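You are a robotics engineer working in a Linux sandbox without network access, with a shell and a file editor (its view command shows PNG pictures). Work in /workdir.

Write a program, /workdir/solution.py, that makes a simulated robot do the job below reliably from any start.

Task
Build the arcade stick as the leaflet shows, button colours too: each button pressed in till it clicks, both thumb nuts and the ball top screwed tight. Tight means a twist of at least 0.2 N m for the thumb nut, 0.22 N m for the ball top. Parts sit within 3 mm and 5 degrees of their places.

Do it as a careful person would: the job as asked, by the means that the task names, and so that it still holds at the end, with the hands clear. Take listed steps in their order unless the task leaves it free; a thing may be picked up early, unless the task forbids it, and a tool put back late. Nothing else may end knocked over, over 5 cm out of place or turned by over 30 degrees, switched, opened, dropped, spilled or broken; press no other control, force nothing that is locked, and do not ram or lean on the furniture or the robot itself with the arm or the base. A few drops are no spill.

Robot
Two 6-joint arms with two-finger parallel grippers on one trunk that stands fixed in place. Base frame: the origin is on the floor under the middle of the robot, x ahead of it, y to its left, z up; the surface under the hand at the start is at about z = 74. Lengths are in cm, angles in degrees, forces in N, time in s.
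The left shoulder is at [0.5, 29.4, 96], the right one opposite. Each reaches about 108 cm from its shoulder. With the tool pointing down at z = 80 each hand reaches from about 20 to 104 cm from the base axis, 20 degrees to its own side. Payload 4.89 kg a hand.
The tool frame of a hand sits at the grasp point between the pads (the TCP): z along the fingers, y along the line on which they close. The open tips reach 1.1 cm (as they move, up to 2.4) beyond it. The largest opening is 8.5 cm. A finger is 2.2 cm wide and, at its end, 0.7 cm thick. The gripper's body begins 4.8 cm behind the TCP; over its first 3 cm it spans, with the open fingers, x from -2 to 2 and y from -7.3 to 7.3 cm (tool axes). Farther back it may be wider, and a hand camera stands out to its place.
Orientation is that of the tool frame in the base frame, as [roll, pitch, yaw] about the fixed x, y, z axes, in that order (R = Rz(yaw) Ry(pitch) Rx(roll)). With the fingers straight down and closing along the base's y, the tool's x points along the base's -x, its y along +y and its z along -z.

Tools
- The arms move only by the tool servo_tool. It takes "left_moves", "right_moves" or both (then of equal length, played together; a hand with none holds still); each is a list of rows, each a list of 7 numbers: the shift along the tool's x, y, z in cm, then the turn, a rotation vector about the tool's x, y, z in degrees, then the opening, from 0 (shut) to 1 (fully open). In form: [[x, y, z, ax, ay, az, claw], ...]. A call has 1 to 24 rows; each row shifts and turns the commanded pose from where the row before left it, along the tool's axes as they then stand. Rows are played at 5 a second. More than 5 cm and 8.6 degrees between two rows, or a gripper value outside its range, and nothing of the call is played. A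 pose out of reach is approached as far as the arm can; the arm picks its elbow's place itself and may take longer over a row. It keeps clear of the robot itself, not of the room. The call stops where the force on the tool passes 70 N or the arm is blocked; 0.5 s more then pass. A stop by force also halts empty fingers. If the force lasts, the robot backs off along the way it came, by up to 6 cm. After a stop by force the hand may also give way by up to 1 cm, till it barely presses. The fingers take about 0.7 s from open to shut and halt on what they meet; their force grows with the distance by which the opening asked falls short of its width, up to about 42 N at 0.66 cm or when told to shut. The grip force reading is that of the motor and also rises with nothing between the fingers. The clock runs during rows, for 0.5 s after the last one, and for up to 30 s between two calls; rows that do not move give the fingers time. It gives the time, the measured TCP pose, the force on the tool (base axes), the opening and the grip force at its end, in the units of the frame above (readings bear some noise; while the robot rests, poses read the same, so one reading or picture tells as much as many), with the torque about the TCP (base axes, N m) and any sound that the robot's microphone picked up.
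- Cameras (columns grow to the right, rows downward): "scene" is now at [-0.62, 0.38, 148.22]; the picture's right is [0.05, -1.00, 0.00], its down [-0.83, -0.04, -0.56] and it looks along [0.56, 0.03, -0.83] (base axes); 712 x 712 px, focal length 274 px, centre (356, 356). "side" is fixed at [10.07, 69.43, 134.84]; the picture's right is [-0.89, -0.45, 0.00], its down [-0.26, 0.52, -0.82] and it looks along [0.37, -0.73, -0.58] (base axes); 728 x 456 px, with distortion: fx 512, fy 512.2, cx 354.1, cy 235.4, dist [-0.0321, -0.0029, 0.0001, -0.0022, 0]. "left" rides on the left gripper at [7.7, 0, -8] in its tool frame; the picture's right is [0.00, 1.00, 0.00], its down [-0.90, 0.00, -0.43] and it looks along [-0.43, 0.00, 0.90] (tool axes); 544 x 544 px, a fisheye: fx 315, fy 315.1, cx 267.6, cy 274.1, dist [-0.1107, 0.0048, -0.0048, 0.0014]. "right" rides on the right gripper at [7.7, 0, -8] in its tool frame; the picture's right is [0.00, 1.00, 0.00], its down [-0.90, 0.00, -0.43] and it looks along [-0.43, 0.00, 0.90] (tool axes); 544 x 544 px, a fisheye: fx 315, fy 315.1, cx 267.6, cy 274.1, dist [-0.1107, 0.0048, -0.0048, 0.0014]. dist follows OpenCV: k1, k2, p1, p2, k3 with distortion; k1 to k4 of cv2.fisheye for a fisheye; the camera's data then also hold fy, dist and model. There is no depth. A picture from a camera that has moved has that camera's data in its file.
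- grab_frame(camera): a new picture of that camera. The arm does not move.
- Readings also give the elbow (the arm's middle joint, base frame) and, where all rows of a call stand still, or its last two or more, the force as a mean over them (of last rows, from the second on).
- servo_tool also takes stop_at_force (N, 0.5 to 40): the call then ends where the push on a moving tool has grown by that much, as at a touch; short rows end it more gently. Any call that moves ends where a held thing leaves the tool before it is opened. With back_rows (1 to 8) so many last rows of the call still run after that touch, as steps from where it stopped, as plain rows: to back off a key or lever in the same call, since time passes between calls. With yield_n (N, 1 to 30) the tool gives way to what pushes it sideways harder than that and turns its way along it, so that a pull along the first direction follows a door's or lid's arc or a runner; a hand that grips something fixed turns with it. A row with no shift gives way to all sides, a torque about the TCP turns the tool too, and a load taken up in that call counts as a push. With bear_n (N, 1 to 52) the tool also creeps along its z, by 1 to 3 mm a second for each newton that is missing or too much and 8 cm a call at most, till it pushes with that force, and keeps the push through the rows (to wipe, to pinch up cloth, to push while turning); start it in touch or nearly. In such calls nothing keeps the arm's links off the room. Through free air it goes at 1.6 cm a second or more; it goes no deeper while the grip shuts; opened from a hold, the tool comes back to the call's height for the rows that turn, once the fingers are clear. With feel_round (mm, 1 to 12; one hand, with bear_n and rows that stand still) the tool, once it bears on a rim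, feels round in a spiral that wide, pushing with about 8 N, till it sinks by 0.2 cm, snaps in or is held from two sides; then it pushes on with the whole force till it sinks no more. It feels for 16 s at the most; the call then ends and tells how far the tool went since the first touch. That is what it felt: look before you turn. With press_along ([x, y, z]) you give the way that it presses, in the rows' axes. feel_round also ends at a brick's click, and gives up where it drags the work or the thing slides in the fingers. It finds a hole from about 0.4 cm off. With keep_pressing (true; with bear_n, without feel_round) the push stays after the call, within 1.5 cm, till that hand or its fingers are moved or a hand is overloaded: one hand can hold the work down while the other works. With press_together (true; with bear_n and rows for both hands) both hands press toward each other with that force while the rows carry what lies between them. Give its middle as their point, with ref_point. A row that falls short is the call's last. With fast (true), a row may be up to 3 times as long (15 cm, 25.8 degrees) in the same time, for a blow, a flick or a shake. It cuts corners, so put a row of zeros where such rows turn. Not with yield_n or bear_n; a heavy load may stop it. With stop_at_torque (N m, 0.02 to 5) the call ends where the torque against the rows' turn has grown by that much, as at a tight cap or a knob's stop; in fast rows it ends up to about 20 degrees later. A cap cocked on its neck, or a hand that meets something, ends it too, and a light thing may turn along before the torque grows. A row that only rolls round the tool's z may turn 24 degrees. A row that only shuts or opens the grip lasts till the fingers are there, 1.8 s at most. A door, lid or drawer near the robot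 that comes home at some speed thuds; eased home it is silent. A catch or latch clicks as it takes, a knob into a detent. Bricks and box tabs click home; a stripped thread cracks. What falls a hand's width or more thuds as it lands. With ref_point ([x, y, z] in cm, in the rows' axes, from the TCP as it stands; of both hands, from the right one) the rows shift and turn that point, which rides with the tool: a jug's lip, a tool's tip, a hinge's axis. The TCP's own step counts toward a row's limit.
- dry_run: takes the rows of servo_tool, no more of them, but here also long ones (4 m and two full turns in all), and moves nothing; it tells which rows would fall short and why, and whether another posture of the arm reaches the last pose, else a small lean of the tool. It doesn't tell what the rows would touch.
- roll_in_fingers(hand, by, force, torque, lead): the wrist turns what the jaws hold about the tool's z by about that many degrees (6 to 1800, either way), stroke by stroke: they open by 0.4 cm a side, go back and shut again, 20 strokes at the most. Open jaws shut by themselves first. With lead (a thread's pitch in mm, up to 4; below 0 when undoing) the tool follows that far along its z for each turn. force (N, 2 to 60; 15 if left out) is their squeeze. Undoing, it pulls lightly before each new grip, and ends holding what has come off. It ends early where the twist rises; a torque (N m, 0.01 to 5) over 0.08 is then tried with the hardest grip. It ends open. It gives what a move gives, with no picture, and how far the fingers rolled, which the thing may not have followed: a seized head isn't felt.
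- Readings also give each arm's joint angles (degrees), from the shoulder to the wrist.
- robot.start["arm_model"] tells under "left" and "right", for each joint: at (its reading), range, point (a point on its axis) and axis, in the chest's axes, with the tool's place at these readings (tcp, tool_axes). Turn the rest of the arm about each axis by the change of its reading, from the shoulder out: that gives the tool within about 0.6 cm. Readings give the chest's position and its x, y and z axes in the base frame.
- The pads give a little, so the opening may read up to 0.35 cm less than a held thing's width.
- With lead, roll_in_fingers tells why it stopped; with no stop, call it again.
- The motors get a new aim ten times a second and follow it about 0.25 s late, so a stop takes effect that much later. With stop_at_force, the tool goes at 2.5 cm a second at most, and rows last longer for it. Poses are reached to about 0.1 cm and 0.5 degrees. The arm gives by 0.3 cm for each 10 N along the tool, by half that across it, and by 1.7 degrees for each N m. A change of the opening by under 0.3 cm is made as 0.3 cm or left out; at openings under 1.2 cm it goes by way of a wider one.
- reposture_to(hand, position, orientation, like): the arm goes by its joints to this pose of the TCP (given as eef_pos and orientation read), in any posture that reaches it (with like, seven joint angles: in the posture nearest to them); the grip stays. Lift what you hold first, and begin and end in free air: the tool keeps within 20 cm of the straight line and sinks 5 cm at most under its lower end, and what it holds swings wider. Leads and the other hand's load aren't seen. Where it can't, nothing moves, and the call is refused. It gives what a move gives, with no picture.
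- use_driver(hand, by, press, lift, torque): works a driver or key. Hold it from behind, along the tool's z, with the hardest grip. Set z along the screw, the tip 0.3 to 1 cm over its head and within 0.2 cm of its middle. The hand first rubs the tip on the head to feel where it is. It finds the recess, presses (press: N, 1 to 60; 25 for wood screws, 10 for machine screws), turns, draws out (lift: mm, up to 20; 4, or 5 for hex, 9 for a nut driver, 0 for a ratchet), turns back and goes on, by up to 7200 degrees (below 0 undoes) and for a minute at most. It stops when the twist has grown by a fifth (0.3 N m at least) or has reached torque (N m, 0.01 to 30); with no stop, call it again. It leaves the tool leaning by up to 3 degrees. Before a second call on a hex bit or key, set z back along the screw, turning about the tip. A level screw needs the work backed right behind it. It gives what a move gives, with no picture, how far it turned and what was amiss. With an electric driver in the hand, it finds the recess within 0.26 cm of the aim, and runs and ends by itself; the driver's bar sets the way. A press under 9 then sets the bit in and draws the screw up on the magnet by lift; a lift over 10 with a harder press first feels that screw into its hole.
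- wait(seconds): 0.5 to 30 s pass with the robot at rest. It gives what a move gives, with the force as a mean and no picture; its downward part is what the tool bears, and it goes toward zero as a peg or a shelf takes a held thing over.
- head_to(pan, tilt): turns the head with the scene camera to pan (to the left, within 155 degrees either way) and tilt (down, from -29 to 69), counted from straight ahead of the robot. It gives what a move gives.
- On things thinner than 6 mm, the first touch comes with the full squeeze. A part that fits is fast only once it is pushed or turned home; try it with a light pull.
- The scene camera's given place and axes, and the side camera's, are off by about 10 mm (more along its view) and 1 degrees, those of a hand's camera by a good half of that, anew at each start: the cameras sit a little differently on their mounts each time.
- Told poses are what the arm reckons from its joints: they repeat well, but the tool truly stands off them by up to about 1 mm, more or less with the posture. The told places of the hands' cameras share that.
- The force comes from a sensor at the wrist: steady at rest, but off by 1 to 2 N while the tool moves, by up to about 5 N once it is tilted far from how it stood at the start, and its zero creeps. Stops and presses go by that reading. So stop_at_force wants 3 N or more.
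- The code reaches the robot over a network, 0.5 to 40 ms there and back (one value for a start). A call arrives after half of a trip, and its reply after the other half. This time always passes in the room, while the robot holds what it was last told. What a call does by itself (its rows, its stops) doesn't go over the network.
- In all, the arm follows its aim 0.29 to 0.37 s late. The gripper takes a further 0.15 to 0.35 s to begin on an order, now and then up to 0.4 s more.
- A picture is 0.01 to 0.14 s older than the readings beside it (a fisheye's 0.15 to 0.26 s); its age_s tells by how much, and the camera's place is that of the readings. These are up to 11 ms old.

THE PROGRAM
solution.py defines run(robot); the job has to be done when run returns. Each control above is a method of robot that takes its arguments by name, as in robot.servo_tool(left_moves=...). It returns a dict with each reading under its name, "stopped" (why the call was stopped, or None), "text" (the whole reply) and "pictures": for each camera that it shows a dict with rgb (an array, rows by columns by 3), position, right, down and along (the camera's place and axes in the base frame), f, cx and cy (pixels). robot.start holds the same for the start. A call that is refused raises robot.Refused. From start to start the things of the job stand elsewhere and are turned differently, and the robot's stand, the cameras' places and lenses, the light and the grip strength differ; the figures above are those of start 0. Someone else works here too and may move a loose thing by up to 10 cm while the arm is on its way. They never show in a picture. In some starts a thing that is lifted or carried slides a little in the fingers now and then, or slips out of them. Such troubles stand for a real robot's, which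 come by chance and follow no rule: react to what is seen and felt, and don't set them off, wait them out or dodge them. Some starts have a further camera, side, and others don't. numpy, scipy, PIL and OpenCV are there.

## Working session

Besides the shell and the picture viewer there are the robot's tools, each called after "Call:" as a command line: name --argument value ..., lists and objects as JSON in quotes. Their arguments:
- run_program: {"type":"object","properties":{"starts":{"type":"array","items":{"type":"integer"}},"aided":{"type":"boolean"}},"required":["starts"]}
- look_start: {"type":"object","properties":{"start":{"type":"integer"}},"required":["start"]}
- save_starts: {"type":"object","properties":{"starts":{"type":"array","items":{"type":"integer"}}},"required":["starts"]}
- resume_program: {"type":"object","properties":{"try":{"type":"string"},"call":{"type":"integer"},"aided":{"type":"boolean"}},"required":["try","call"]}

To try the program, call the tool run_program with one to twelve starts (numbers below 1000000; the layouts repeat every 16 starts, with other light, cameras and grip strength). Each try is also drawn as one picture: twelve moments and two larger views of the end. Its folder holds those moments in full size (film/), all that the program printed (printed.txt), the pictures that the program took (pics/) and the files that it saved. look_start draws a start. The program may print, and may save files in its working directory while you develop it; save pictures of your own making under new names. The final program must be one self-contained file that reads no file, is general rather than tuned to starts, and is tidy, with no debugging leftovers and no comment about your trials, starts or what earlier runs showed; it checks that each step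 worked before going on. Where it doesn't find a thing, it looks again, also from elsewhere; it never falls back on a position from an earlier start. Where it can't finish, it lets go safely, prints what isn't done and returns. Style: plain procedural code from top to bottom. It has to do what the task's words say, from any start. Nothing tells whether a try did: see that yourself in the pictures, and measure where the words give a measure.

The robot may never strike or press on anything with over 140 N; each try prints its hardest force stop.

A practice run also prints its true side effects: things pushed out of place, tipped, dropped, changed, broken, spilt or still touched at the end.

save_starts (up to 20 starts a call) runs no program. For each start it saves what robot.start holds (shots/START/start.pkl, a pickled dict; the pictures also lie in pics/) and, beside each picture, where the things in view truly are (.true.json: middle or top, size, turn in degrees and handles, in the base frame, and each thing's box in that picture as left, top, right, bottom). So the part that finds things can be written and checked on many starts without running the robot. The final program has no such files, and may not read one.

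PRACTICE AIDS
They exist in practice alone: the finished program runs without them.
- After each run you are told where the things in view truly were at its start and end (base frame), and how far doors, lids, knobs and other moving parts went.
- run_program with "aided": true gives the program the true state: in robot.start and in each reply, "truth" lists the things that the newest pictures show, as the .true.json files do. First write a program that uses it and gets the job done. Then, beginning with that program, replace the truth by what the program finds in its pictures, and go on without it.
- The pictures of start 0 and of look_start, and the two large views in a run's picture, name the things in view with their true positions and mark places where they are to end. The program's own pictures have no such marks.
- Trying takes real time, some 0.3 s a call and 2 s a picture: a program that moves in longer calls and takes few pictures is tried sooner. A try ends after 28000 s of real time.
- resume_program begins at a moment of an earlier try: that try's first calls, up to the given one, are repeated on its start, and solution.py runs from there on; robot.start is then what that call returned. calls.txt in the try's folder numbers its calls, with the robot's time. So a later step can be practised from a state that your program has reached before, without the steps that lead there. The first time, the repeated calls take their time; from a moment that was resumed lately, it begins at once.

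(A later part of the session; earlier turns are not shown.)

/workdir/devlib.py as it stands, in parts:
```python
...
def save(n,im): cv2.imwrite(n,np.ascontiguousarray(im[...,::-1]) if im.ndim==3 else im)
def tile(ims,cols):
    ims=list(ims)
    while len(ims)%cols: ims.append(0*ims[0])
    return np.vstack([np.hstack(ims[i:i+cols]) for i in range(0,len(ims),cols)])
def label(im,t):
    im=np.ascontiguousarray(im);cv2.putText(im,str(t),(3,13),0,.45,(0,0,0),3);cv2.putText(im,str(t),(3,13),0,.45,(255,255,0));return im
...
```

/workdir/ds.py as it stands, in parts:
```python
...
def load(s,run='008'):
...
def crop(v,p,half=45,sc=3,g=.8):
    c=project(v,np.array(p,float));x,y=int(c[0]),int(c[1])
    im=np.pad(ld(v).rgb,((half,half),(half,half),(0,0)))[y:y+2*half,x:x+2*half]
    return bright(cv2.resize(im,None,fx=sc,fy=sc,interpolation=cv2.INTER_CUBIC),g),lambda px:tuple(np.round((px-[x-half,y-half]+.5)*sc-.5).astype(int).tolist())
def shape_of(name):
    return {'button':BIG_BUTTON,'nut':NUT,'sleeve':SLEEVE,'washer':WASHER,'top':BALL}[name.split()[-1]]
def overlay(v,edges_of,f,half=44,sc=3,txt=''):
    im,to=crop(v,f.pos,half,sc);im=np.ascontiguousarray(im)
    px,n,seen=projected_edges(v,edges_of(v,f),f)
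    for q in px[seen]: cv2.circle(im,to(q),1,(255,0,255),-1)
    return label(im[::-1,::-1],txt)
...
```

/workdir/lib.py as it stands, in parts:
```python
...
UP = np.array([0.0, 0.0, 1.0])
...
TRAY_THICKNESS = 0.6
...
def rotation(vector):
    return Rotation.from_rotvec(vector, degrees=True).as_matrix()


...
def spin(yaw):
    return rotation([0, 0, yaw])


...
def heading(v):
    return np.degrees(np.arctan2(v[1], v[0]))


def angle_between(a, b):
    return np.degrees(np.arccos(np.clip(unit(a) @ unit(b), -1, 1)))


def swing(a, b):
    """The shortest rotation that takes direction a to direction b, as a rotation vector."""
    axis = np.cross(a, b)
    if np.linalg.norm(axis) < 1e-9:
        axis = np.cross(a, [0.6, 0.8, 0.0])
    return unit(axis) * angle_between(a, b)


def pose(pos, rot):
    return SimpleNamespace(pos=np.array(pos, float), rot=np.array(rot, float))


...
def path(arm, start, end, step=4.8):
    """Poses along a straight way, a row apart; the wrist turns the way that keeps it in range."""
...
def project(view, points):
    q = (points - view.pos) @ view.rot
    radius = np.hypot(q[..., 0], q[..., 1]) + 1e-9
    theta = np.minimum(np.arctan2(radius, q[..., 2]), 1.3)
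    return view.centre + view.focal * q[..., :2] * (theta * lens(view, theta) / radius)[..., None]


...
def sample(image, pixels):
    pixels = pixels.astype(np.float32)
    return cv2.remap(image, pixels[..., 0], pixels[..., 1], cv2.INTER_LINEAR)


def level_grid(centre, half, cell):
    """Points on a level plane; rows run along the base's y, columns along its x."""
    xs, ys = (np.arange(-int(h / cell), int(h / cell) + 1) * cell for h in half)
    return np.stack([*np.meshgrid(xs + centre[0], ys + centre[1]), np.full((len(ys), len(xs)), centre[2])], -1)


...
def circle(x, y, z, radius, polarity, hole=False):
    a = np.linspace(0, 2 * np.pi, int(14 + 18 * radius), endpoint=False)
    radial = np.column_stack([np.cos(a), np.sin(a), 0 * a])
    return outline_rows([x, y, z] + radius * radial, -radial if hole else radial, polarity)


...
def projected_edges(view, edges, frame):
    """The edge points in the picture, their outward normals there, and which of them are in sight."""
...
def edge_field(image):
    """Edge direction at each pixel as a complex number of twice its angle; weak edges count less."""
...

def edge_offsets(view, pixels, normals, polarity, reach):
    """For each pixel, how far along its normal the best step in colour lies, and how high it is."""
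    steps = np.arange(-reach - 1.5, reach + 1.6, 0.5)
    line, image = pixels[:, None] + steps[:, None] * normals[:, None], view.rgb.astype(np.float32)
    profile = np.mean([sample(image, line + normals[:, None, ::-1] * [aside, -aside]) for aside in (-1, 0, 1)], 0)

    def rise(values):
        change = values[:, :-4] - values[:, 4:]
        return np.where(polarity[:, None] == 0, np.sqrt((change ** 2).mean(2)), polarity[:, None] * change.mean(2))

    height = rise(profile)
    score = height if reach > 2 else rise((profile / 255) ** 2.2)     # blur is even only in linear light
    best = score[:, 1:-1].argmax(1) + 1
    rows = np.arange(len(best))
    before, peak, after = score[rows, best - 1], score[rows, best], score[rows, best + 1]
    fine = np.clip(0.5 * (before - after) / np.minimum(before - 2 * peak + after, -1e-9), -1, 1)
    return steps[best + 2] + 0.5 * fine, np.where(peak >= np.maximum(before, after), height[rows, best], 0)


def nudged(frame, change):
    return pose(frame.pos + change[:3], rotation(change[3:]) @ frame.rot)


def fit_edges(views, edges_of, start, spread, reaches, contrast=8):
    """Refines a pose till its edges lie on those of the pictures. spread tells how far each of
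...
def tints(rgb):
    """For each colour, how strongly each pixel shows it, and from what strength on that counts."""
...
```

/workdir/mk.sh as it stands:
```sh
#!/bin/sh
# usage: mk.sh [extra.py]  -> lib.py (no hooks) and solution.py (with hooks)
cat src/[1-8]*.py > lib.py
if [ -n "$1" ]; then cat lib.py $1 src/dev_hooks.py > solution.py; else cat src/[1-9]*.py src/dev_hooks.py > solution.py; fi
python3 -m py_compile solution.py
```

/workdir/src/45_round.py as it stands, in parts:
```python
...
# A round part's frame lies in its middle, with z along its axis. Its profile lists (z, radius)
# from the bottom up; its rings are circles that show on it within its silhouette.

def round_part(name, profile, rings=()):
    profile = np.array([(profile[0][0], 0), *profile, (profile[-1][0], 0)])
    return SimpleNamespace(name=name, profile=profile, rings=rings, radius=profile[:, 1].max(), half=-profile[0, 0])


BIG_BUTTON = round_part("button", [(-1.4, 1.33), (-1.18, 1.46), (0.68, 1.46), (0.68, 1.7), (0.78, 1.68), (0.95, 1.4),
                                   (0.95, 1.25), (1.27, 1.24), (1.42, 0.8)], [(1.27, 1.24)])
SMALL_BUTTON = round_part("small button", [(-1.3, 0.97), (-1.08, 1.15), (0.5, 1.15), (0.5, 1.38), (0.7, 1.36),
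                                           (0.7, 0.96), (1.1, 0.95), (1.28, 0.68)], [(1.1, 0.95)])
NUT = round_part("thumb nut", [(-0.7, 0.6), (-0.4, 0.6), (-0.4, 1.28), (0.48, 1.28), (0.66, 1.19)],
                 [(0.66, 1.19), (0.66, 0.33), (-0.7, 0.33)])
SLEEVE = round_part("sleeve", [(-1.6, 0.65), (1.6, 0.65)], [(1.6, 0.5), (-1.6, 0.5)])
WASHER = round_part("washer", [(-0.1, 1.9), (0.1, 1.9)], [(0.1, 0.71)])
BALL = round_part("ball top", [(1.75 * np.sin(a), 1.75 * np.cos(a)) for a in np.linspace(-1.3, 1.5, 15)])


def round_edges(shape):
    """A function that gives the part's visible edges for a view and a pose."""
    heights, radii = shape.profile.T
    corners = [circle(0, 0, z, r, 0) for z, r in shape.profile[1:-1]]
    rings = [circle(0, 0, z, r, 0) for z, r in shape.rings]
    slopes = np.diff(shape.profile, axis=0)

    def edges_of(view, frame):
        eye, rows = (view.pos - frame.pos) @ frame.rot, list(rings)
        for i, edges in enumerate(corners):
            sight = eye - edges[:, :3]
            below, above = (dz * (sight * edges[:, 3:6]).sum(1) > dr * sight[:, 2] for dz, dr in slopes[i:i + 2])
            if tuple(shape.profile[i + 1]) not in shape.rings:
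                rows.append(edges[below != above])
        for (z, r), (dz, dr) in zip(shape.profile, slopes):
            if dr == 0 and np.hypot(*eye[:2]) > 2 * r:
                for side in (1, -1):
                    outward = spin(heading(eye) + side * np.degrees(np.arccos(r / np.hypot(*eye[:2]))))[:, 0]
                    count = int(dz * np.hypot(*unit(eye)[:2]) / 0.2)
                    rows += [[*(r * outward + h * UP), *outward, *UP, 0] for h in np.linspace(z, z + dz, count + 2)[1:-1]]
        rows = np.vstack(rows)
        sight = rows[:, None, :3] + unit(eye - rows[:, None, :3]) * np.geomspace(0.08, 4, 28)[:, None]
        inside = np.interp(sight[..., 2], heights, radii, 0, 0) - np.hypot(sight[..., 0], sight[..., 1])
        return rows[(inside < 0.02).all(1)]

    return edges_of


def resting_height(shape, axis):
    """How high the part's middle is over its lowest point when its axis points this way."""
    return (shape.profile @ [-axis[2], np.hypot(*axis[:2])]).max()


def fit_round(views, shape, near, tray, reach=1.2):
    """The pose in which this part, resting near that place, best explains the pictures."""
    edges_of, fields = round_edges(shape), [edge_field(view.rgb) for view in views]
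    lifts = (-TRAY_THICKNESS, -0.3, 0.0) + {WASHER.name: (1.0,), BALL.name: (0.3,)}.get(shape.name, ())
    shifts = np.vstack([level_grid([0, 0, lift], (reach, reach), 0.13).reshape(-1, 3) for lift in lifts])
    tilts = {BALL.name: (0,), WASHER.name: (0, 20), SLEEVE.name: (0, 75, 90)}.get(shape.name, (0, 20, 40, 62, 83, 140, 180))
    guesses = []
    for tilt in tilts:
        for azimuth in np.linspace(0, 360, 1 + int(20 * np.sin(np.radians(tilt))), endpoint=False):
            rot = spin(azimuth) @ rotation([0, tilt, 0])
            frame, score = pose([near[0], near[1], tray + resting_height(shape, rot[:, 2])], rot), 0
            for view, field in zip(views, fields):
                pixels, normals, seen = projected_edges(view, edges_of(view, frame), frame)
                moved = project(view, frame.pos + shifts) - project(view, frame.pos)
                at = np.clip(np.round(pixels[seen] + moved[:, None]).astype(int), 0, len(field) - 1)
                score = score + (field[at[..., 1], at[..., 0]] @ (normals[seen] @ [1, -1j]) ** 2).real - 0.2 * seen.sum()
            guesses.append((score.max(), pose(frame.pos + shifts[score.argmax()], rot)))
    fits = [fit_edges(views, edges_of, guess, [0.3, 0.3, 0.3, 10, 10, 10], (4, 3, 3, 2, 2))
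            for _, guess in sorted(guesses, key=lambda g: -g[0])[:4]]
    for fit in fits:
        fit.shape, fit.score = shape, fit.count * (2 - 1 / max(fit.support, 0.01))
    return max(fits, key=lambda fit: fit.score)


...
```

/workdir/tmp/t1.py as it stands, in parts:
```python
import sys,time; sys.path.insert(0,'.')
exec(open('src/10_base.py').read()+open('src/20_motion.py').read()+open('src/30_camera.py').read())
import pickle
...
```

```bash
cd /workdir && python3 - <<'E'
s=open('src/45_round.py').read()
a=s.index('def fit_round(')
s=s[:a]+'''def fit_round(views, shape, near, ground, reach=1.2):
    """The pose in which this part, resting near that place, best explains the pictures."""
    edges_of, fields = round_edges(shape), [edge_field(view.rgb) for view in views]
    lifts = (-TRAY_THICKNESS, -0.3, 0.0, shape.stand)
    shifts = np.vstack([level_grid([0, 0, lift], (reach, reach), 0.13).reshape(-1, 3) for lift in sorted(set(lifts))])
    guesses = []
    for tilt in shape.tilts:
        for azimuth in np.linspace(0, 360, 1 + int(20 * np.sin(np.radians(tilt))), endpoint=False):
            rot = spin(azimuth) @ rotation([0, tilt, 0])
            frame, score = pose([near[0], near[1], ground + resting_height(shape, rot[:, 2])], rot), 0
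            for view, field in zip(views, fields):
                pixels, normals, seen = projected_edges(view, edges_of(view, frame), frame)
                moved = project(view, frame.pos + shifts) - project(view, frame.pos)
                at = np.clip(np.round(pixels[seen] + moved[:, None]).astype(int), 0, len(field) - 1)
                score = score + (field[at[..., 1], at[..., 0]] @ (normals[seen] @ [1, -1j]) ** 2).real - 0.2 * seen.sum()
            guesses.append((score.max(), pose(frame.pos + shifts[score.argmax()], rot)))
    fits = [fit_edges(views, edges_of, guesses[0][1], [0.3, 0.3, 0.3, 0, 0, 0], (4, 3, 3, 2, 2), 6)]
    if shape is not BALL:
        fits += [fit_edges(views, edges_of, guess, [0.3, 0.3, 0.3, 10, 10, 10], (4, 3, 3, 2, 2), 6)
                 for _, guess in sorted(guesses, key=lambda g: -g[0])[:4]]
    for fit in fits:
        fit.shape, fit.score = shape, fit.count * (2 - 1 / max(fit.support, 0.01))
    fits[0].dbg = [(round(f.score), round(angle_between(f.rot[:,2],UP)), round(f.support,2), round(f.pos[2]-resting_height(shape,f.rot[:,2])-ground,2)) for f in (fits[0], max(fits, key=lambda fit: fit.score))]
    for f in fits: f.dbg = fits[0].dbg
    return max(fits, key=lambda fit: fit.score)


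def colour_of(views, fit):
    """The colour that most of the part shows."""
    inner, outer = [], []
    for view in views:
        facing = rotation(swing(UP, view.pos - fit.pos))
        radius = 0.4 if fit.shape is SLEEVE else 0.8 * fit.shape.radius
        for found, radii in ((inner, np.linspace(0.5, 1, 4) * radius), (outer, [2.4, 2.8])):
            points = np.vstack([circle(0, 0, 0, r, 0)[:, :3] for r in radii]) @ facing.T + fit.pos
            found.append(sample(view.rgb, project(view, points)[None])[0])
    inner, outer = np.vstack(inner), np.vstack(outer)
    shares = {colour: np.mean(strength > 0.12 + 2 * least) for colour, (strength, least) in tints(inner).items()
              if colour in ("red", "yellow", "green", "blue")}
    fit.dbg2=(shares, np.median(inner.max(1)) / np.median(outer.max(1)))
    if max(shares.values()) > 0.3:
        return max(shares, key=shares.get)
    return "white" if np.median(inner.max(1)) > 0.8 * np.median(outer.max(1)) else "black"


def hole_in_ball(view, ball):
    """The direction in which the ball's threaded hole faces, if the picture shows it."""
    flat = level_grid([0, 0, 0], (1, 1), 0.04).reshape(-1, 3)
    flat = flat[np.linalg.norm(flat, axis=1) < 0.94]
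    flat[:, 2] = np.sqrt(1 - (flat ** 2).sum(1))
    directions = flat @ rotation(swing(UP, view.pos - ball.pos)).T
    red = sample(view.rgb[..., 0], project(view, ball.pos + 1.7 * directions)[None])[0] + 10.0
    apart = np.degrees(np.arccos(np.clip(directions @ directions.T, -1, 1)))
    spot, ring = apart < 8, (apart > 16) & (apart < 26)
    darkness = (ring @ red / ring.sum(1)) / (spot @ red / spot.sum(1))
    ball.dbg3=darkness.max()
    return directions[darkness.argmax()] if darkness.max() > 1.8 else None


'''
s=s.replace('''def round_part(name, profile, rings=()):
    profile = np.array([(profile[0][0], 0), *profile, (profile[-1][0], 0)])
    return SimpleNamespace(name=name, profile=profile, rings=rings, radius=profile[:, 1].max(), half=-profile[0, 0])
''','''# stand is the height of the stand that it may lie on, depth how far below its middle the finger
# tips go, and tilts are the poses that it is searched in.

def round_part(name, profile, rings, depth, stand=0.0, tilts=(0, 20, 40, 62, 83, 140, 180)):
    profile = np.array([(profile[0][0], 0), *profile, (profile[-1][0], 0)])
    return SimpleNamespace(name=name, profile=profile, rings=rings, depth=depth, stand=stand, tilts=tilts,
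                           radius=profile[:, 1].max(), half=-profile[0, 0])
''').replace('''rings are circles that show on it within its silhouette.

# stand''','''rings are circles that show on it within its silhouette.
# stand''')
a=s.index('BIG_BUTTON =');b=s.index('def round_edges')
s=s[:a]+'''BIG_BUTTON = round_part("button", [(-1.4, 1.33), (-1.18, 1.46), (0.68, 1.46), (0.68, 1.7), (0.78, 1.68), (0.95, 1.4),
                                   (0.95, 1.25), (1.27, 1.24), (1.42, 0.8)], [(1.27, 1.24)], -0.1)
SMALL_BUTTON = round_part("small button", [(-1.3, 0.97), (-1.08, 1.15), (0.5, 1.15), (0.5, 1.38), (0.7, 1.36),
                                           (0.7, 0.96), (1.1, 0.95), (1.28, 0.68)], [(1.1, 0.95)], -0.05)
NUT = round_part("thumb nut", [(-0.7, 0.6), (-0.4, 0.6), (-0.4, 1.28), (0.48, 1.28), (0.66, 1.19)],
                 [(0.66, 1.19), (0.66, 0.33), (-0.7, 0.33)], 0.25)
SLEEVE = round_part("sleeve", [(-1.6, 0.65), (1.6, 0.65)], [(1.6, 0.5), (-1.6, 0.5)], -0.3, tilts=(0, 75, 90))
WASHER = round_part("washer", [(-0.1, 1.9), (0.1, 1.9)], [(0.1, 0.71)], 0.45, stand=1.0, tilts=(0, 20))
BALL = round_part("ball top", [(1.75 * np.sin(a), 1.75 * np.cos(a)) for a in np.linspace(-1.3, 1.5, 15)], [], 0.8,
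                  stand=0.3, tilts=(0,))


'''+s[b:]
open('src/45_round.py','w').write(s)
E
./mk.sh exp2.py; cat > tmp/cls.py <<'E'
import sys; sys.path.insert(0,'/workdir')
from ds import *
out=[]
for s in map(int,sys.argv[2:]):
    D=load(s)
    for k,p in enumerate(D.pairs):
        t=p.truth;[ld(v) for v in p.views];n=t['name'] if t else ''
        sh=(BIG_BUTTON,BALL) if 'red' in n or 'ball' in n else (BIG_BUTTON,NUT) if 'yellow' in n else (BIG_BUTTON,NUT,SMALL_BUTTON) if 'nut' in n else (BIG_BUTTON,) if 'button' in n else (SMALL_BUTTON,SLEEVE,WASHER,NUT)
        fs=[fit_round(p.views,x,p.at+[.3,-.3,0],74.6) for x in sh]
        for f in fs:
            f.colour=colour_of(p.views,f);f.low=f.pos[2]-resting_height(f.shape,f.rot[:,2])-74.6
            if f.shape is BALL and 'ball' in n:
                for v in p.views: h=hole_in_ball(v,f);print(s,'hole %.2f'%f.dbg3,h if h is None else (angle_between(-h,UP).round(),heading(h).round()))
            f.shape=f.shape.name
        out.append((s,k,t,sorted(fs,key=lambda f:-f.score)))
pickle.dump(out,open(sys.argv[1],'wb'))
E
export OMP_NUM_THREADS=1; time (python3 tmp/cls.py tmp/c1.pk 18 19 20 21 23 24 & python3 tmp/cls.py tmp/c2.pk 26 27 28 29 30 31; wait)
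```

```text
26 hole 1.23 None
26 hole 1.27 None
27 hole 1.35 None
27 hole 1.27 None
28 hole 1.30 None
28 hole 1.24 None
29 hole 1.35 None
29 hole 1.51 None
30 hole 1.47 None
30 hole 1.39 None
31 hole 1.44 None
31 hole 1.24 None
18 hole 2.81 (np.float64(151.0), np.float64(52.0))
18 hole 3.07 (np.float64(152.0), np.float64(56.0))
19 hole 1.30 None
19 hole 1.39 None
20 hole 1.28 None
20 hole 1.20 None
21 hole 1.22 None
21 hole 1.22 None
23 hole 1.33 None
23 hole 1.43 None
24 hole 1.31 None
24 hole 1.38 None
real	3m36.643s
user	6m42.014s
sys	0m2.342s
```

```bash
cd /workdir && cat > tmp/cls2.py <<'E'
import sys; sys.path.insert(0,'/workdir')
from ds import *
O=pickle.load(open('tmp/c1.pk','rb'))+pickle.load(open('tmp/c2.pk','rb'))
G={}
for s,k,t,fs in O: G.setdefault(t['name'] if t else 'other',[]).append((s,k,t,fs))
own=lambda n,fs:[f for f in fs if f.shape==shape_of(n).name][0]
for n,L in G.items():
    if n!='other':
        F=[own(n,fs) for *_,fs in L]
        e=np.array([f.pos-l[2]['centre'] for f,l in zip(F,L)]);sup=[f.support for f in F]
        print(n,len(L),{(fs[0].shape,fs[0].colour) for *_,fs in L},'err',np.abs(e).max(0).round(2),'sup %.2f-%.2f'%(min(sup),np.median(sup)),'n',min(f.count for f in F),'rival sup',{r:max(f.support for *_,fs in L for f in fs if f.shape==r).round(2) for r in {f.shape for f in L[0][3]}-{F[0].shape}})
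        up=sorted([(f.dbg[1][0]-f.dbg[0][0],f.dbg[1][1],f.count) for f,l in zip(F,L) if l[2]['tilt']<3])[-4:]
        print('    upright gains',up,' tilted',[(f.dbg[1][0]-f.dbg[0][0],f.dbg[1][1],round(l[2]['tilt']),f.dbg[0][3]) for f,l in zip(F,L) if l[2]['tilt']>=3], 'low up',np.percentile([f.dbg[0][3] for f,l in zip(F,L) if l[2]['tilt']<3],[0,10,50,90,100]).round(2))
L=G['other']
for s,k,t,fs in sorted(L,key=lambda l:(l[3][0].colour,l[3][0].shape,l[3][0].support)):
    f=fs[0]
    if f.support<.62 or f.shape!='small button' or tilt(f)>6: print(' ',s,k,f.shape[:6],f.colour,f.pos[:2].round(0),'sup %.2f n%d r%.1f'%(f.support,f.count,f.dbg2[1]),[tuple(map(float,d)) for d in f.dbg])
E
python3 tmp/cls2.py | sed 's/np.float64//g; s/\.0,/,/g'
```

```text
green arcade button 24 {('button', 'green')} err [0.14 0.12 0.15] sup 0.48-0.73 n 98 rival sup {}
    upright gains [(1, 1, 150), (1, 2, 159), (3, 1, 148), (26, 4, 110)]  tilted [(165, 19, 19, (-0.1)), (199, 17, 17, (-0.26))] low up [-0.02  0.    0.06  0.12  0.15]
red arcade button 24 {('button', 'red'), ('ball top', 'red')} err [0.21 0.08 0.16] sup 0.53-0.65 n 108 rival sup {'ball top': (0.66)}
    upright gains [(9, 1, 130), (9, 1, 136), (12, 1, 142), (13, 2, 124)]  tilted [] low up [-0.09 -0.06  0.04  0.13  0.19]
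yellow arcade button 24 {('button', 'yellow')} err [0.13 0.09 0.14] sup 0.60-0.74 n 123 rival sup {'thumb nut': (0.49)}
    upright gains [(5, 1, 157), (6, 1, 147), (6, 2, 137), (14, 2, 140)]  tilted [(194, 80, 82, (-0.61)), (171, 18, 19, (-0.28)), (206, 17, 18, (-0.11))] low up [-0.63 -0.57  0.05  0.13  0.14]
blue arcade button 24 {('button', 'blue')} err [0.15 0.11 0.17] sup 0.56-0.68 n 114 rival sup {}
    upright gains [(9, 1, 149), (9, 1, 150), (16, 2, 141), (17, 1, 114)]  tilted [(185, 17, 17, (-0.52)), (145, 88, 82, (-0.4))] low up [-0.12 -0.05  0.02  0.1   0.1 ]
dust washer 12 {('washer', 'black')} err [0.13 0.08 0.14] sup 0.77-0.84 n 114 rival sup {'sleeve': (0.43), 'small button': (0.42), 'thumb nut': (0.42)}
    upright gains [(14, 2, 133), (14, 3, 126), (14, 4, 128), (16, 3, 124)]  tilted [] low up [0.96 0.96 1.03 1.1  1.1 ]
ball top 12 {('ball top', 'red')} err [0.09 0.06 0.14] sup 0.94-1.00 n 83 rival sup {'button': (0.53)}
    upright gains [(0, 0, 88), (0, 0, 88), (0, 0, 89), (0, 0, 89)]  tilted [(0, 0, 152, (0.02))] low up [-0.13 -0.12 -0.02  0.24  0.3 ]
shaft sleeve 12 {('sleeve', 'black')} err [0.11 0.06 0.2 ] sup 0.64-0.71 n 77 rival sup {'small button': (0.38), 'thumb nut': (0.49), 'washer': (0.37)}
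    upright gains [(2, 0, 86), (4, 0, 83), (6, 1, 77), (10, 0, 85)]  tilted [(166, 86, 90, (-0.13)), (168, 92, 90, (-0.45))] low up [-0.6  -0.24 -0.08 -0.03  0.02]
thumb nut 24 {('thumb nut', 'white'), ('thumb nut', 'yellow')} err [0.15 0.12 0.13] sup 0.66-0.81 n 121 rival sup {'button': (0.46), 'small button': (0.5)}
    upright gains [(6, 4, 149), (8, 2, 144), (17, 3, 150), (18, 4, 139)]  tilted [(89, 36, 38, (-0.33)), (100, 35, 37, (-0.36)), (0, 0, 7, (-0.58)), (56, 11, 25, (-0.29)), (76, 37, 40, (-0.46)), (106, 42, 43, (-0.85))] low up [-0.15 -0.14 -0.06  0.01  0.08]
  28 17 sleeve black [42. 26.] sup 0.33 n51 r0.6 [(-72, 0, 0.19, -0.44), (-54, 80, 0.33, 0.21)]
  27 17 sleeve black [ 78. -33.] sup 0.44 n47 r0.7 [(-68, 0, 0.22, -0.63), (-14, 72, 0.44, -0.74)]
  18 16 sleeve black [43. 26.] sup 0.53 n82 r0.8 [(-78, 0, 0.16, -0.68), (8, 80, 0.53, 0.44)]
  20 13 small  black [ 57. -13.] sup 0.55 n90 r0.1 [(-43, 0, 0.38, 0.04), (15, 8, 0.55, -0.14)]
  29 1 small  black [47. -8.] sup 0.55 n92 r0.1 [(-16, 0, 0.45, 0.06), (16, 6, 0.55, -0.05)]
  23 1 small  black [47. -8.] sup 0.55 n91 r0.1 [(-15, 0, 0.46, 0.02), (17, 8, 0.55, -0.17)]
  31 4 small  black [57. -8.] sup 0.56 n90 r0.1 [(-12, 0, 0.47, 0.05), (20, 13, 0.56, -0.33)]
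  26 0 small  black [47. -8.] sup 0.58 n92 r0.2 [(-14, 0, 0.46, -0.02), (25, 12, 0.58, -0.38)]
  30 9 small  black [ 48. -10.] sup 0.58 n93 r0.2 [(16, 0, 0.55, -0.03), (27, 13, 0.58, -0.51)]
  28 9 small  black [57. -8.] sup 0.59 n98 r0.2 [(-65, 0, 0.31, -0.04), (30, 32, 0.59, -0.34)]
  18 1 small  black [56. -6.] sup 0.59 n98 r0.1 [(-1, 0, 0.5, -0.12), (31, 9, 0.59, -0.26)]
  21 3 small  black [50. -9.] sup 0.61 n98 r0.2 [(-27, 0, 0.42, -0.05), (36, 13, 0.61, -0.47)]
  19 12 small  black [ 58. -20.] sup 0.63 n104 r0.2 [(23, 0, 0.57, -0.59), (44, 9, 0.63, -0.76)]
  27 0 small  black [57. -8.] sup 0.64 n104 r0.2 [(40, 0, 0.62, 0.05), (46, 7, 0.64, -0.17)]
  24 4 small  black [47. -8.] sup 0.67 n112 r0.1 [(28, 0, 0.58, 0.11), (58, 6, 0.67, -0.1)]
  27 13 thumb  black [45. 27.] sup 0.36 n66 r0.8 [(-136, 0, 0.13, 0.08), (-52, 67, 0.36, -0.28)]
  24 17 thumb  black [33. 27.] sup 0.37 n61 r0.5 [(-153, 0, 0.09, 0.15), (-44, 77, 0.37, -0.07)]
  20 18 thumb  black [45. 22.] sup 0.38 n71 r0.8 [(-149, 0, 0.09, -0.15), (-43, 65, 0.38, -0.5)]
  31 17 thumb  black [43. 27.] sup 0.39 n66 r0.4 [(-148, 0, 0.1, 0.15), (-39, 78, 0.39, -0.11)]
  29 18 thumb  black [32. 27.] sup 0.39 n65 r0.5 [(-154, 0, 0.08, 0.07), (-38, 75, 0.39, -0.14)]
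  26 18 thumb  black [33. 27.] sup 0.40 n67 r0.5 [(-160, 0, 0.07, -0.01), (-35, 76, 0.4, 0.01)]
  30 8 thumb  black [37. 27.] sup 0.40 n74 r0.5 [(-108, 0, 0.21, 0.11), (-37, 66, 0.4, 0.27)]
  23 16 thumb  black [33. 27.] sup 0.41 n76 r0.5 [(-156, 0, 0.08, -0.01), (-35, 64, 0.41, -0.45)]
  19 18 thumb  black [32. 22.] sup 0.41 n69 r0.4 [(-147, 0, 0.1, 0.11), (-30, 78, 0.41, -0.13)]
  26 17 thumb  black [20.  3.] sup 0.51 n75 r0.7 [(-65, 0, 0.31, 0.01), (3, 92, 0.51, 0.08)]
  21 16 sleeve blue [ 88. -32.] sup 0.45 n70 r1.2 [(-44, 0, 0.31, -0.48), (-16, 90, 0.45, -0.62)]
  28 14 thumb  blue [ 78. -32.] sup 0.45 n78 r0.9 [(-84, 0, 0.26, -0.57), (-16, 65, 0.45, -0.3)]
  31 11 thumb  blue [ 78. -33.] sup 0.46 n64 r0.8 [(-82, 0, 0.27, -0.45), (-11, 76, 0.46, 0.12)]
  29 7 thumb  blue [ 68. -33.] sup 0.48 n75 r0.9 [(-79, 0, 0.28, -0.73), (-7, 80, 0.48, 0.22)]
  20 16 thumb  blue [ 78. -37.] sup 0.48 n66 r0.8 [(-74, 0, 0.3, -0.93), (-5, 99, 0.48, -0.13)]
  24 18 thumb  blue [ 68. -33.] sup 0.50 n70 r0.9 [(-78, 0, 0.28, -0.53), (1, 78, 0.5, -0.26)]
  18 19 thumb  blue [ 78. -33.] sup 0.56 n98 r0.8 [(-80, 0, 0.28, -0.86), (22, 80, 0.56, -0.29)]
  18 0 sleeve white [60. -6.] sup 0.24 n32 r1.2 [(-88, 0, 0.12, -0.59), (-68, 74, 0.24, 0.06)]
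  29 15 sleeve white [ 20. -13.] sup 0.36 n47 r1.2 [(-80, 0, 0.17, 0.02), (-38, 92, 0.36, -1.1)]
  18 10 sleeve white [ 33. -15.] sup 0.41 n55 r1.0 [(-78, 0, 0.17, -0.5), (-24, 94, 0.41, -0.72)]
  19 6 sleeve white [ 18. -11.] sup 0.43 n57 r1.2 [(-72, 0, 0.2, -0.31), (-18, 92, 0.43, -0.54)]
  31 15 small  white [ 31. -14.] sup 0.58 n103 r1.3 [(-79, 0, 0.27, -0.6), (27, 89, 0.58, -0.66)]
  26 16 small  white [21.  4.] sup 0.60 n107 r1.4 [(-50, 0, 0.35, -0.77), (35, 83, 0.6, -0.76)]
  27 9 small  white [31. -7.] sup 0.63 n113 r1.2 [(-50, 0, 0.35, -0.72), (47, 90, 0.63, -0.79)]
  29 16 small  white [ 21. -16.] sup 0.68 n123 r1.2 [(-54, 0, 0.34, -0.52), (66, 82, 0.68, -0.65)]
  20 0 thumb  white [47.  3.] sup 0.41 n76 r2.0 [(-146, 0, 0.11, -0.66), (-34, 65, 0.41, -0.72)]
  24 16 thumb  white [18.  2.] sup 0.46 n77 r1.0 [(-127, 0, 0.16, -0.82), (-14, 89, 0.46, 0.09)]
  26 9 thumb  white [ 18. -10.] sup 0.46 n84 r2.2 [(-119, 0, 0.17, -0.82), (-13, 68, 0.46, -0.31)]
  19 5 thumb  white [18. -1.] sup 0.50 n84 r1.1 [(-120, 0, 0.18, -0.73), (-1, 88, 0.5, 0.22)]
```

```bash
cd /workdir && cat > tmp/bl.py <<'E'
import sys; sys.path.insert(0,'/workdir')
from ds import *
ims=[]
for s,k in [(20,13),(29,1),(28,9),(21,3),(24,4),(18,1)]:
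    D=load(s);p=D.pairs[k];[ld(v) for v in p.views]
    sh=round_part('x',SMALL_BUTTON.profile[1:-1],SMALL_BUTTON.rings,0,tilts=(0,));e=round_edges(sh)
    O=pickle.load(open('tmp/c1.pk','rb'))+pickle.load(open('tmp/c2.pk','rb'))
    g=[fs[0] for s_,k_,t,fs in O if (s_,k_)==(s,k)][0]
    f=fit_edges(p.views,e,pose([*g.pos[:2],75.9],np.eye(3)),[.3,.3,.01,0,0,0],(4,3,3,2,2),6)
    for v in p.views:
        ims.append(label(crop(v,f.pos,36,3.6,.55)[0][::-1,::-1],s));ims.append(overlay(v,e,f,36,3.6,'%.2f'%f.support))
save('tmp/a.png',tile(ims,6))
E
python3 tmp/bl.py
```

```text
(no output)
```

View /workdir/tmp/a.png

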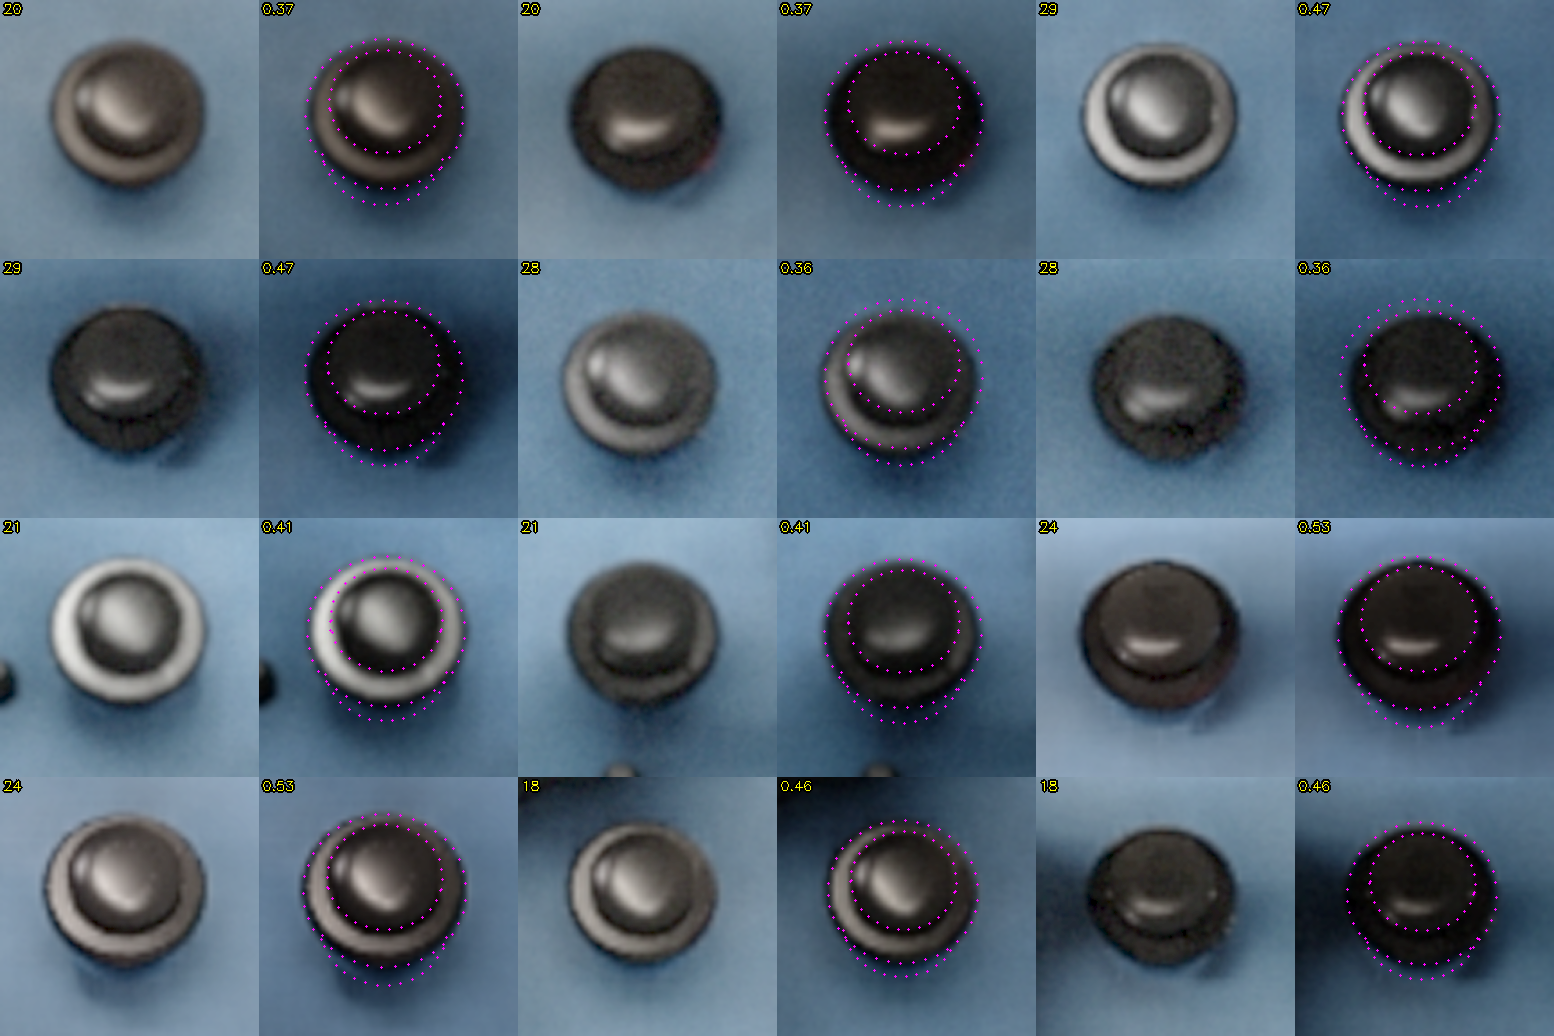

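```bash
cd /workdir && cat > tmp/bl2.py <<'E'
import sys; sys.path.insert(0,'/workdir')
from ds import *
O=pickle.load(open('tmp/c1.pk','rb'))+pickle.load(open('tmp/c2.pk','rb'))
S={'black':[],'white':[]};DD={}
for s,k,t,fs in O:
    f=fs[0]
    if not t and f.shape=='small button' and tilt(f)<40 and f.support>.5:
        D=DD.setdefault(s,None) or load(s);DD[s]=D;p=D.pairs[k];[ld(v) for v in p.views];z=75.3 if f.dbg[0][3]<-.4 else 75.9
        c=f.pos+f.rot[:,2]*.65
        S[f.colour].append((p.views,pose([*c[:2],z],np.eye(3))))
def ev(p,L):
    z0,r0,z1,r1,zc,rc=p
    sh=round_part('x',[(-1.3,.97),(-1.08,1.15),(z0,1.15),(z0,r0),(z1,r1),(z1,rc+.01),(zc,rc),(1.28,.6)],[(zc,rc)],0);e=round_edges(sh)
    return [fit_edges(v,e,f,[.3,.3,.02,0,0,0],(3,2,2),6).support for v,f in L]
L=S[sys.argv[1]];p=np.array([.5,1.38,.7,1.36,1.1,.95]);best=np.mean(ev(p,L));print(len(L),best)
for it in range(3):
    for i in range(6):
        for d in (1,-1):
            while True:
                q=p.copy();q[i]+=d*(.05 if i%2==0 else .025)
                if q[0]>=q[2]-.01: break
                m=np.mean(ev(q,L))
                if m>best+.002: p,best=q,m
                else: break
print(sys.argv[1],p.round(3),best,np.round(ev(p,L),2), 'other',np.round(ev(p,S['white' if sys.argv[1]=='black' else 'black']),2))
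E
export OMP_NUM_THREADS=1; python3 tmp/bl2.py black & python3 tmp/bl2.py white; wait
```

```text
12 0.4713403580423814
black [0.15 1.38 0.7  1.36 1.1  0.95] 0.5744316663091948 [0.54 0.64 0.52 0.52 0.57 0.62 0.56 0.66 0.53 0.53 0.63 0.56] other [0.57 0.54 0.61 0.65 0.54 0.52 0.6  0.51 0.64 0.52 0.53 0.63 0.62 0.53
 0.47 0.54 0.55 0.6  0.49 0.61]
20 0.684759786898498
white [0.5   1.38  0.7   1.36  1.1   0.925] 0.7092772931194424 [0.72 0.67 0.78 0.82 0.69 0.64 0.71 0.66 0.78 0.7  0.67 0.79 0.74 0.71
 0.61 0.72 0.69 0.67 0.68 0.74] other [0.46 0.6  0.39 0.4  0.41 0.48 0.44 0.57 0.44 0.44 0.49 0.41]
```

```bash
cd /workdir && python3 - <<'E'
s=open('tmp/bl2.py').read()
a=s.index('def ev(');
s=s[:a]+'''def ev(p,L):
    zf,rf,zc,rc=p
    sh=round_part('x',[(-1.3,.3),(zf-.1,.3),(zf,rf),(zf+.02,rc),(zc,rc),(1.28,.5)],[(zf,rf),(zc,rc)],0);e=round_edges(sh)
    return [fit_edges(v,e,f,[.3,.3,.02,0,0,0],(3,2,2),6) for v,f in L]
sup=lambda F:np.array([f.support for f in F])
L=S['black'];p=np.array([.6,1.33,1.0,.95]);best=sup(ev(p,L)).mean();print(len(L),best)
for it in range(3):
    for i in range(4):
        for d in (1,-1):
            while True:
                q=p.copy();q[i]+=d*(.05 if i%2==0 else .025)
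                m=sup(ev(q,L)).mean()
                if m>best+.002: p,best=q,m
                else: break
print(p.round(3),best,sup(ev(p,L)).round(2),[f.count for f in ev(p,L)], 'white',sup(ev(p,S['white'])).round(2))
'''
open('tmp/bl3.py','w').write(s)
E
python3 tmp/bl3.py
```

```text
12 0.39453299790086094
[0.7  1.33 1.   0.95] 0.4342729855696789 [0.44 0.46 0.3  0.53 0.44 0.42 0.49 0.47 0.37 0.4  0.48 0.41] [68, 72, 46, 81, 67, 66, 76, 73, 58, 63, 74, 63] white [0.59 0.56 0.55 0.65 0.57 0.54 0.58 0.55 0.59 0.56 0.54 0.6  0.54 0.56
 0.49 0.54 0.52 0.59 0.68 0.57]
```

```bash
cd /workdir && python3 - <<'E'
s=open('tmp/bl2.py').read()
a=s.index('def ev(');
s=s[:a]+'''ims=[]
sh=round_part('x',[(-1.3,.3),(.5,.3),(.6,1.35),(.62,.95),(1.1,.95),(1.28,.5)],[(.6,1.35)],0)
o=circle(0,0,.6,1.35,0)
for vs,f in S['black']:
    f=fit_edges(vs,lambda v,fr:o,f,[.3,.3,.02,0,0,0],(4,3,2,2),6)
    for v in vs:
        im,to=crop(v,f.pos+[0,0,.6],30,4.5,.6);im=np.ascontiguousarray(im)
        px,n,seen=projected_edges(v,o,f);off,h=edge_offsets(v,px,n,o[:,9],2)
        for q,m,d,hh in zip(px,n,off,h): cv2.circle(im,to(q+m*d),1,(0,255,0) if hh>6 and abs(d)<1 else (255,0,0) if hh>6 else (255,255,0),-1)
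        ims.append(label(im[::-1,::-1],'%.2f'%f.support))
save('tmp/a.png',tile(ims,6))
'''
open('tmp/bl3.py','w').write(s)
E
python3 tmp/bl3.py
```

```text
(no output)
```

View /workdir/tmp/a.png

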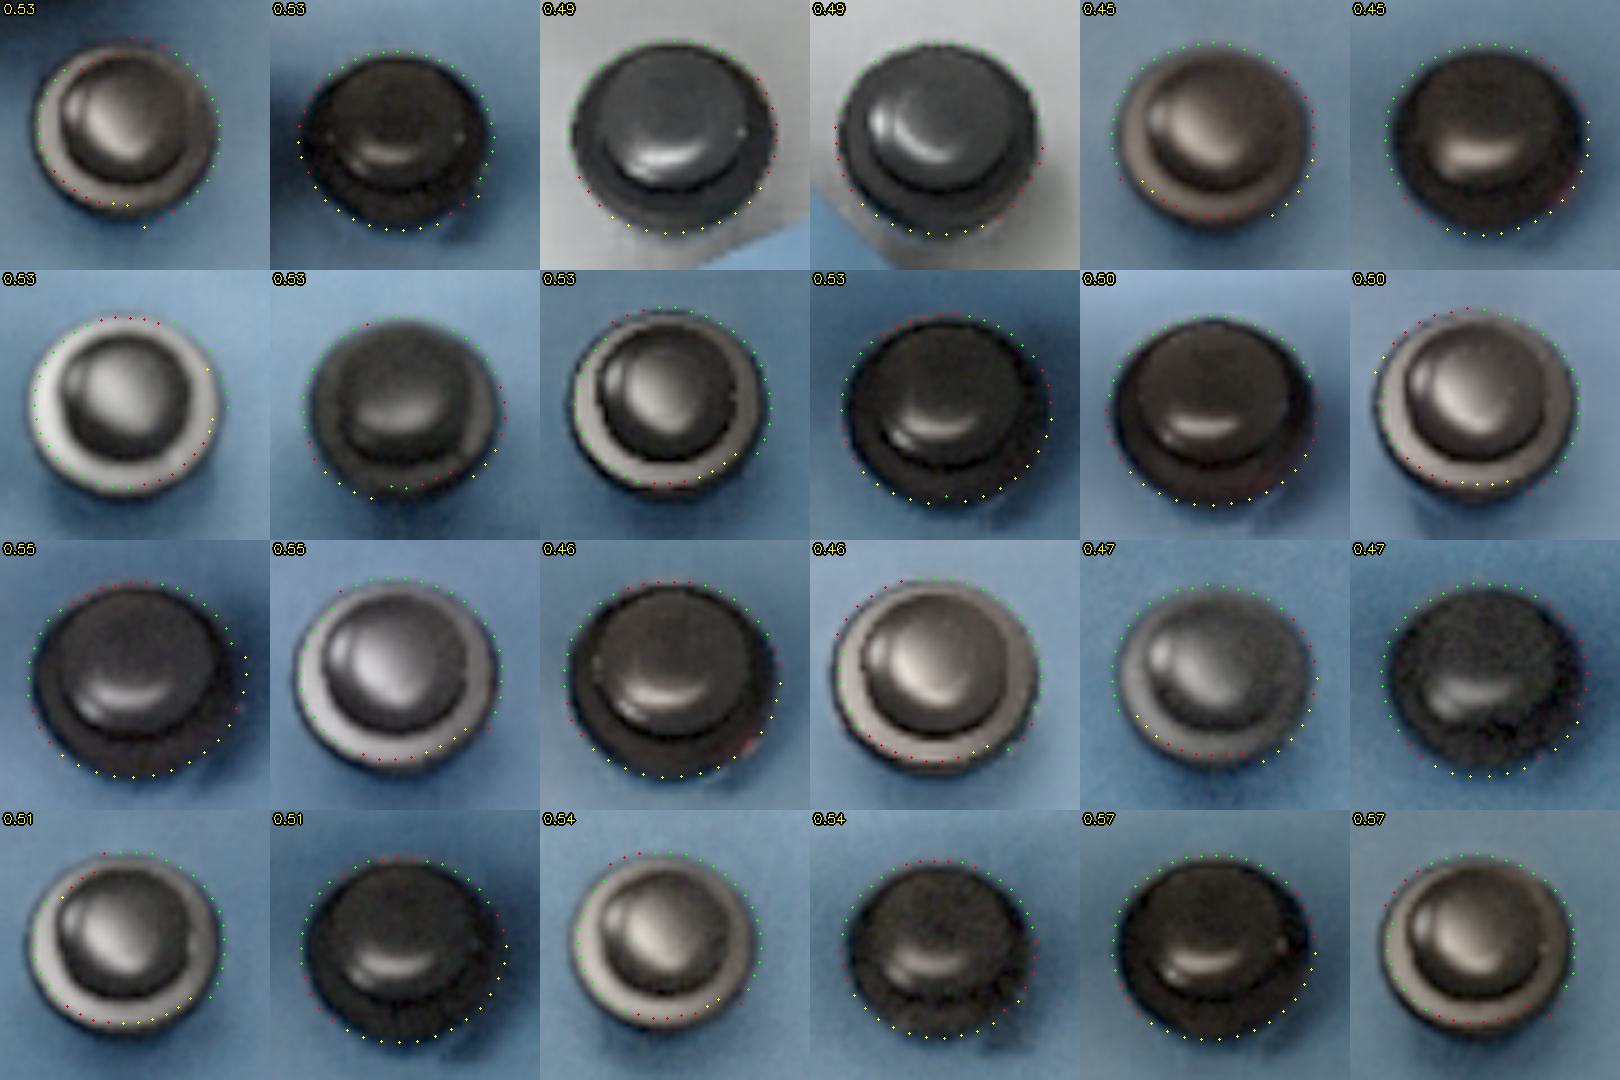

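```bash
cd /workdir && cat > tmp/bl4.py <<'E'
import sys; sys.path.insert(0,'/workdir')
from ds import *
import lib,re
O=pickle.load(open('tmp/c1.pk','rb'))+pickle.load(open('tmp/c2.pk','rb'))
S={};DD={}
for s,k,t,fs in O:
    f=fs[0]
    if t and t['tilt']>3: continue
    if t or (f.shape=='small button' and tilt(f)<40 and f.support>.5):
        D=DD.setdefault(s,None) or load(s);DD[s]=D;p=D.pairs[k];[ld(v) for v in p.views];z=75.3 if f.dbg[0][3]<-.4 else 75.9
        c=f.pos+f.rot[:,2]*.65
        n=t['name'] if t else f.colour
        if len(S.setdefault(n,[]))<12: S[n].append((p.views,pose(t['centre'] if t else [*c[:2],z],np.eye(3)),shape_of(n) if t else SMALL_BUTTON))
src=open('src/30_camera.py').read();a=src.index('def edge_offsets');b=src.index('def nudged')
for g in map(float,sys.argv[1:]):
    exec(src[a:b].replace('** 2.2','** %f'%g),vars(lib))
    print('gamma',g)
    for n,L in S.items():
        F=[fit_edges(v,round_edges(sh),f,[.3,.3,.3,0,0,0],(3,3,2,2),6) for v,f,sh in L]
        T=[fit_edges(v,round_edges(sh),f,[.3,.3,.3,10,10,10],(3,3,2,2),6) for v,f,sh in L]
        e=np.array([f.pos-l[1].pos for f,l in zip(F,L)])
        print('  %-20s sup %.2f %.2f'%(n,min(f.support for f in F),np.mean([f.support for f in F])),e.mean(0).round(2),e.std(0).round(2),'tilt %.1f max %.1f'%(np.mean([tilt(f) for f in T]),max(tilt(f) for f in T)))
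E
export OMP_NUM_THREADS=1; python3 tmp/bl4.py 1.0 > tmp/o1 & python3 tmp/bl4.py 1.5 2.2 > tmp/o2; wait; cat tmp/o1 tmp/o2
```

```text
gamma 1.0
  black                sup 0.47 0.54 [ 0.01  0.01 -0.06] [0.05 0.02 0.07] tilt 6.7 max 8.3
  green arcade button  sup 0.52 0.64 [-0.01  0.01  0.03] [0.06 0.05 0.06] tilt 2.1 max 5.1
  red arcade button    sup 0.58 0.65 [-0.02  0.01  0.06] [0.05 0.04 0.06] tilt 1.1 max 2.8
  yellow arcade button sup 0.64 0.71 [-0.01  0.    0.03] [0.05 0.05 0.06] tilt 1.3 max 3.2
  white                sup 0.63 0.73 [-0.01 -0.    0.03] [0.01 0.01 0.04] tilt 1.2 max 2.9
  blue arcade button   sup 0.55 0.64 [-0.01  0.    0.03] [0.05 0.04 0.06] tilt 2.0 max 4.3
  dust washer          sup 0.77 0.85 [ 0.02  0.01 -0.01] [0.06 0.04 0.05] tilt 2.6 max 3.9
  thumb nut            sup 0.73 0.84 [ 0.01  0.02 -0.02] [0.05 0.04 0.04] tilt 3.0 max 5.1
  shaft sleeve         sup 0.55 0.65 [ 0.04  0.03 -0.05] [0.05 0.04 0.06] tilt 1.1 max 2.4
  ball top             sup 0.69 0.78 [ 0.03  0.03 -0.17] [0.04 0.04 0.05] tilt 1.2 max 3.4
gamma 1.5
  black                sup 0.45 0.53 [ 0.01  0.02 -0.03] [0.05 0.02 0.07] tilt 6.6 max 9.2
  green arcade button  sup 0.51 0.68 [-0.01  0.01  0.05] [0.06 0.05 0.05] tilt 1.6 max 4.6
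  red arcade button    sup 0.60 0.66 [-0.01  0.01  0.08] [0.05 0.04 0.06] tilt 0.9 max 2.7
  yellow arcade button sup 0.65 0.72 [-0.    0.    0.05] [0.05 0.05 0.05] tilt 1.3 max 2.7
  white                sup 0.65 0.72 [-0.01 -0.    0.02] [0.01 0.   0.05] tilt 1.0 max 2.4
  blue arcade button   sup 0.51 0.66 [-0.    0.01  0.03] [0.05 0.04 0.06] tilt 1.6 max 3.5
  dust washer          sup 0.78 0.85 [0.02 0.01 0.01] [0.06 0.04 0.05] tilt 2.3 max 3.6
  thumb nut            sup 0.77 0.85 [ 0.01  0.02 -0.03] [0.06 0.04 0.04] tilt 1.7 max 2.4
  shaft sleeve         sup 0.66 0.71 [ 0.03  0.02 -0.05] [0.06 0.03 0.05] tilt 0.3 max 0.5
  ball top             sup 0.85 0.96 [ 0.02  0.03 -0.09] [0.04 0.04 0.05] tilt 1.0 max 2.0
gamma 2.2
  black                sup 0.39 0.49 [0.01 0.02 0.01] [0.05 0.03 0.06] tilt 6.6 max 9.4
  green arcade button  sup 0.48 0.69 [-0.01  0.01  0.07] [0.05 0.05 0.05] tilt 1.4 max 4.0
  red arcade button    sup 0.53 0.63 [0.   0.02 0.06] [0.06 0.04 0.07] tilt 1.3 max 2.6
  yellow arcade button sup 0.63 0.72 [-0.    0.01  0.05] [0.05 0.05 0.05] tilt 1.3 max 2.7
  white                sup 0.64 0.70 [-0.    0.    0.01] [0.   0.   0.05] tilt 1.2 max 2.8
  blue arcade button   sup 0.52 0.65 [0.   0.01 0.03] [0.06 0.04 0.05] tilt 1.5 max 3.3
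  dust washer          sup 0.75 0.81 [0.02 0.01 0.03] [0.06 0.04 0.05] tilt 2.4 max 3.2
  thumb nut            sup 0.75 0.84 [ 0.02  0.03 -0.05] [0.06 0.04 0.06] tilt 1.4 max 2.3
  shaft sleeve         sup 0.64 0.70 [ 0.03  0.02 -0.06] [0.06 0.03 0.05] tilt 0.4 max 1.1
  ball top             sup 0.94 0.99 [ 0.02  0.02 -0.05] [0.05 0.04 0.05] tilt 1.0 max 1.8
```

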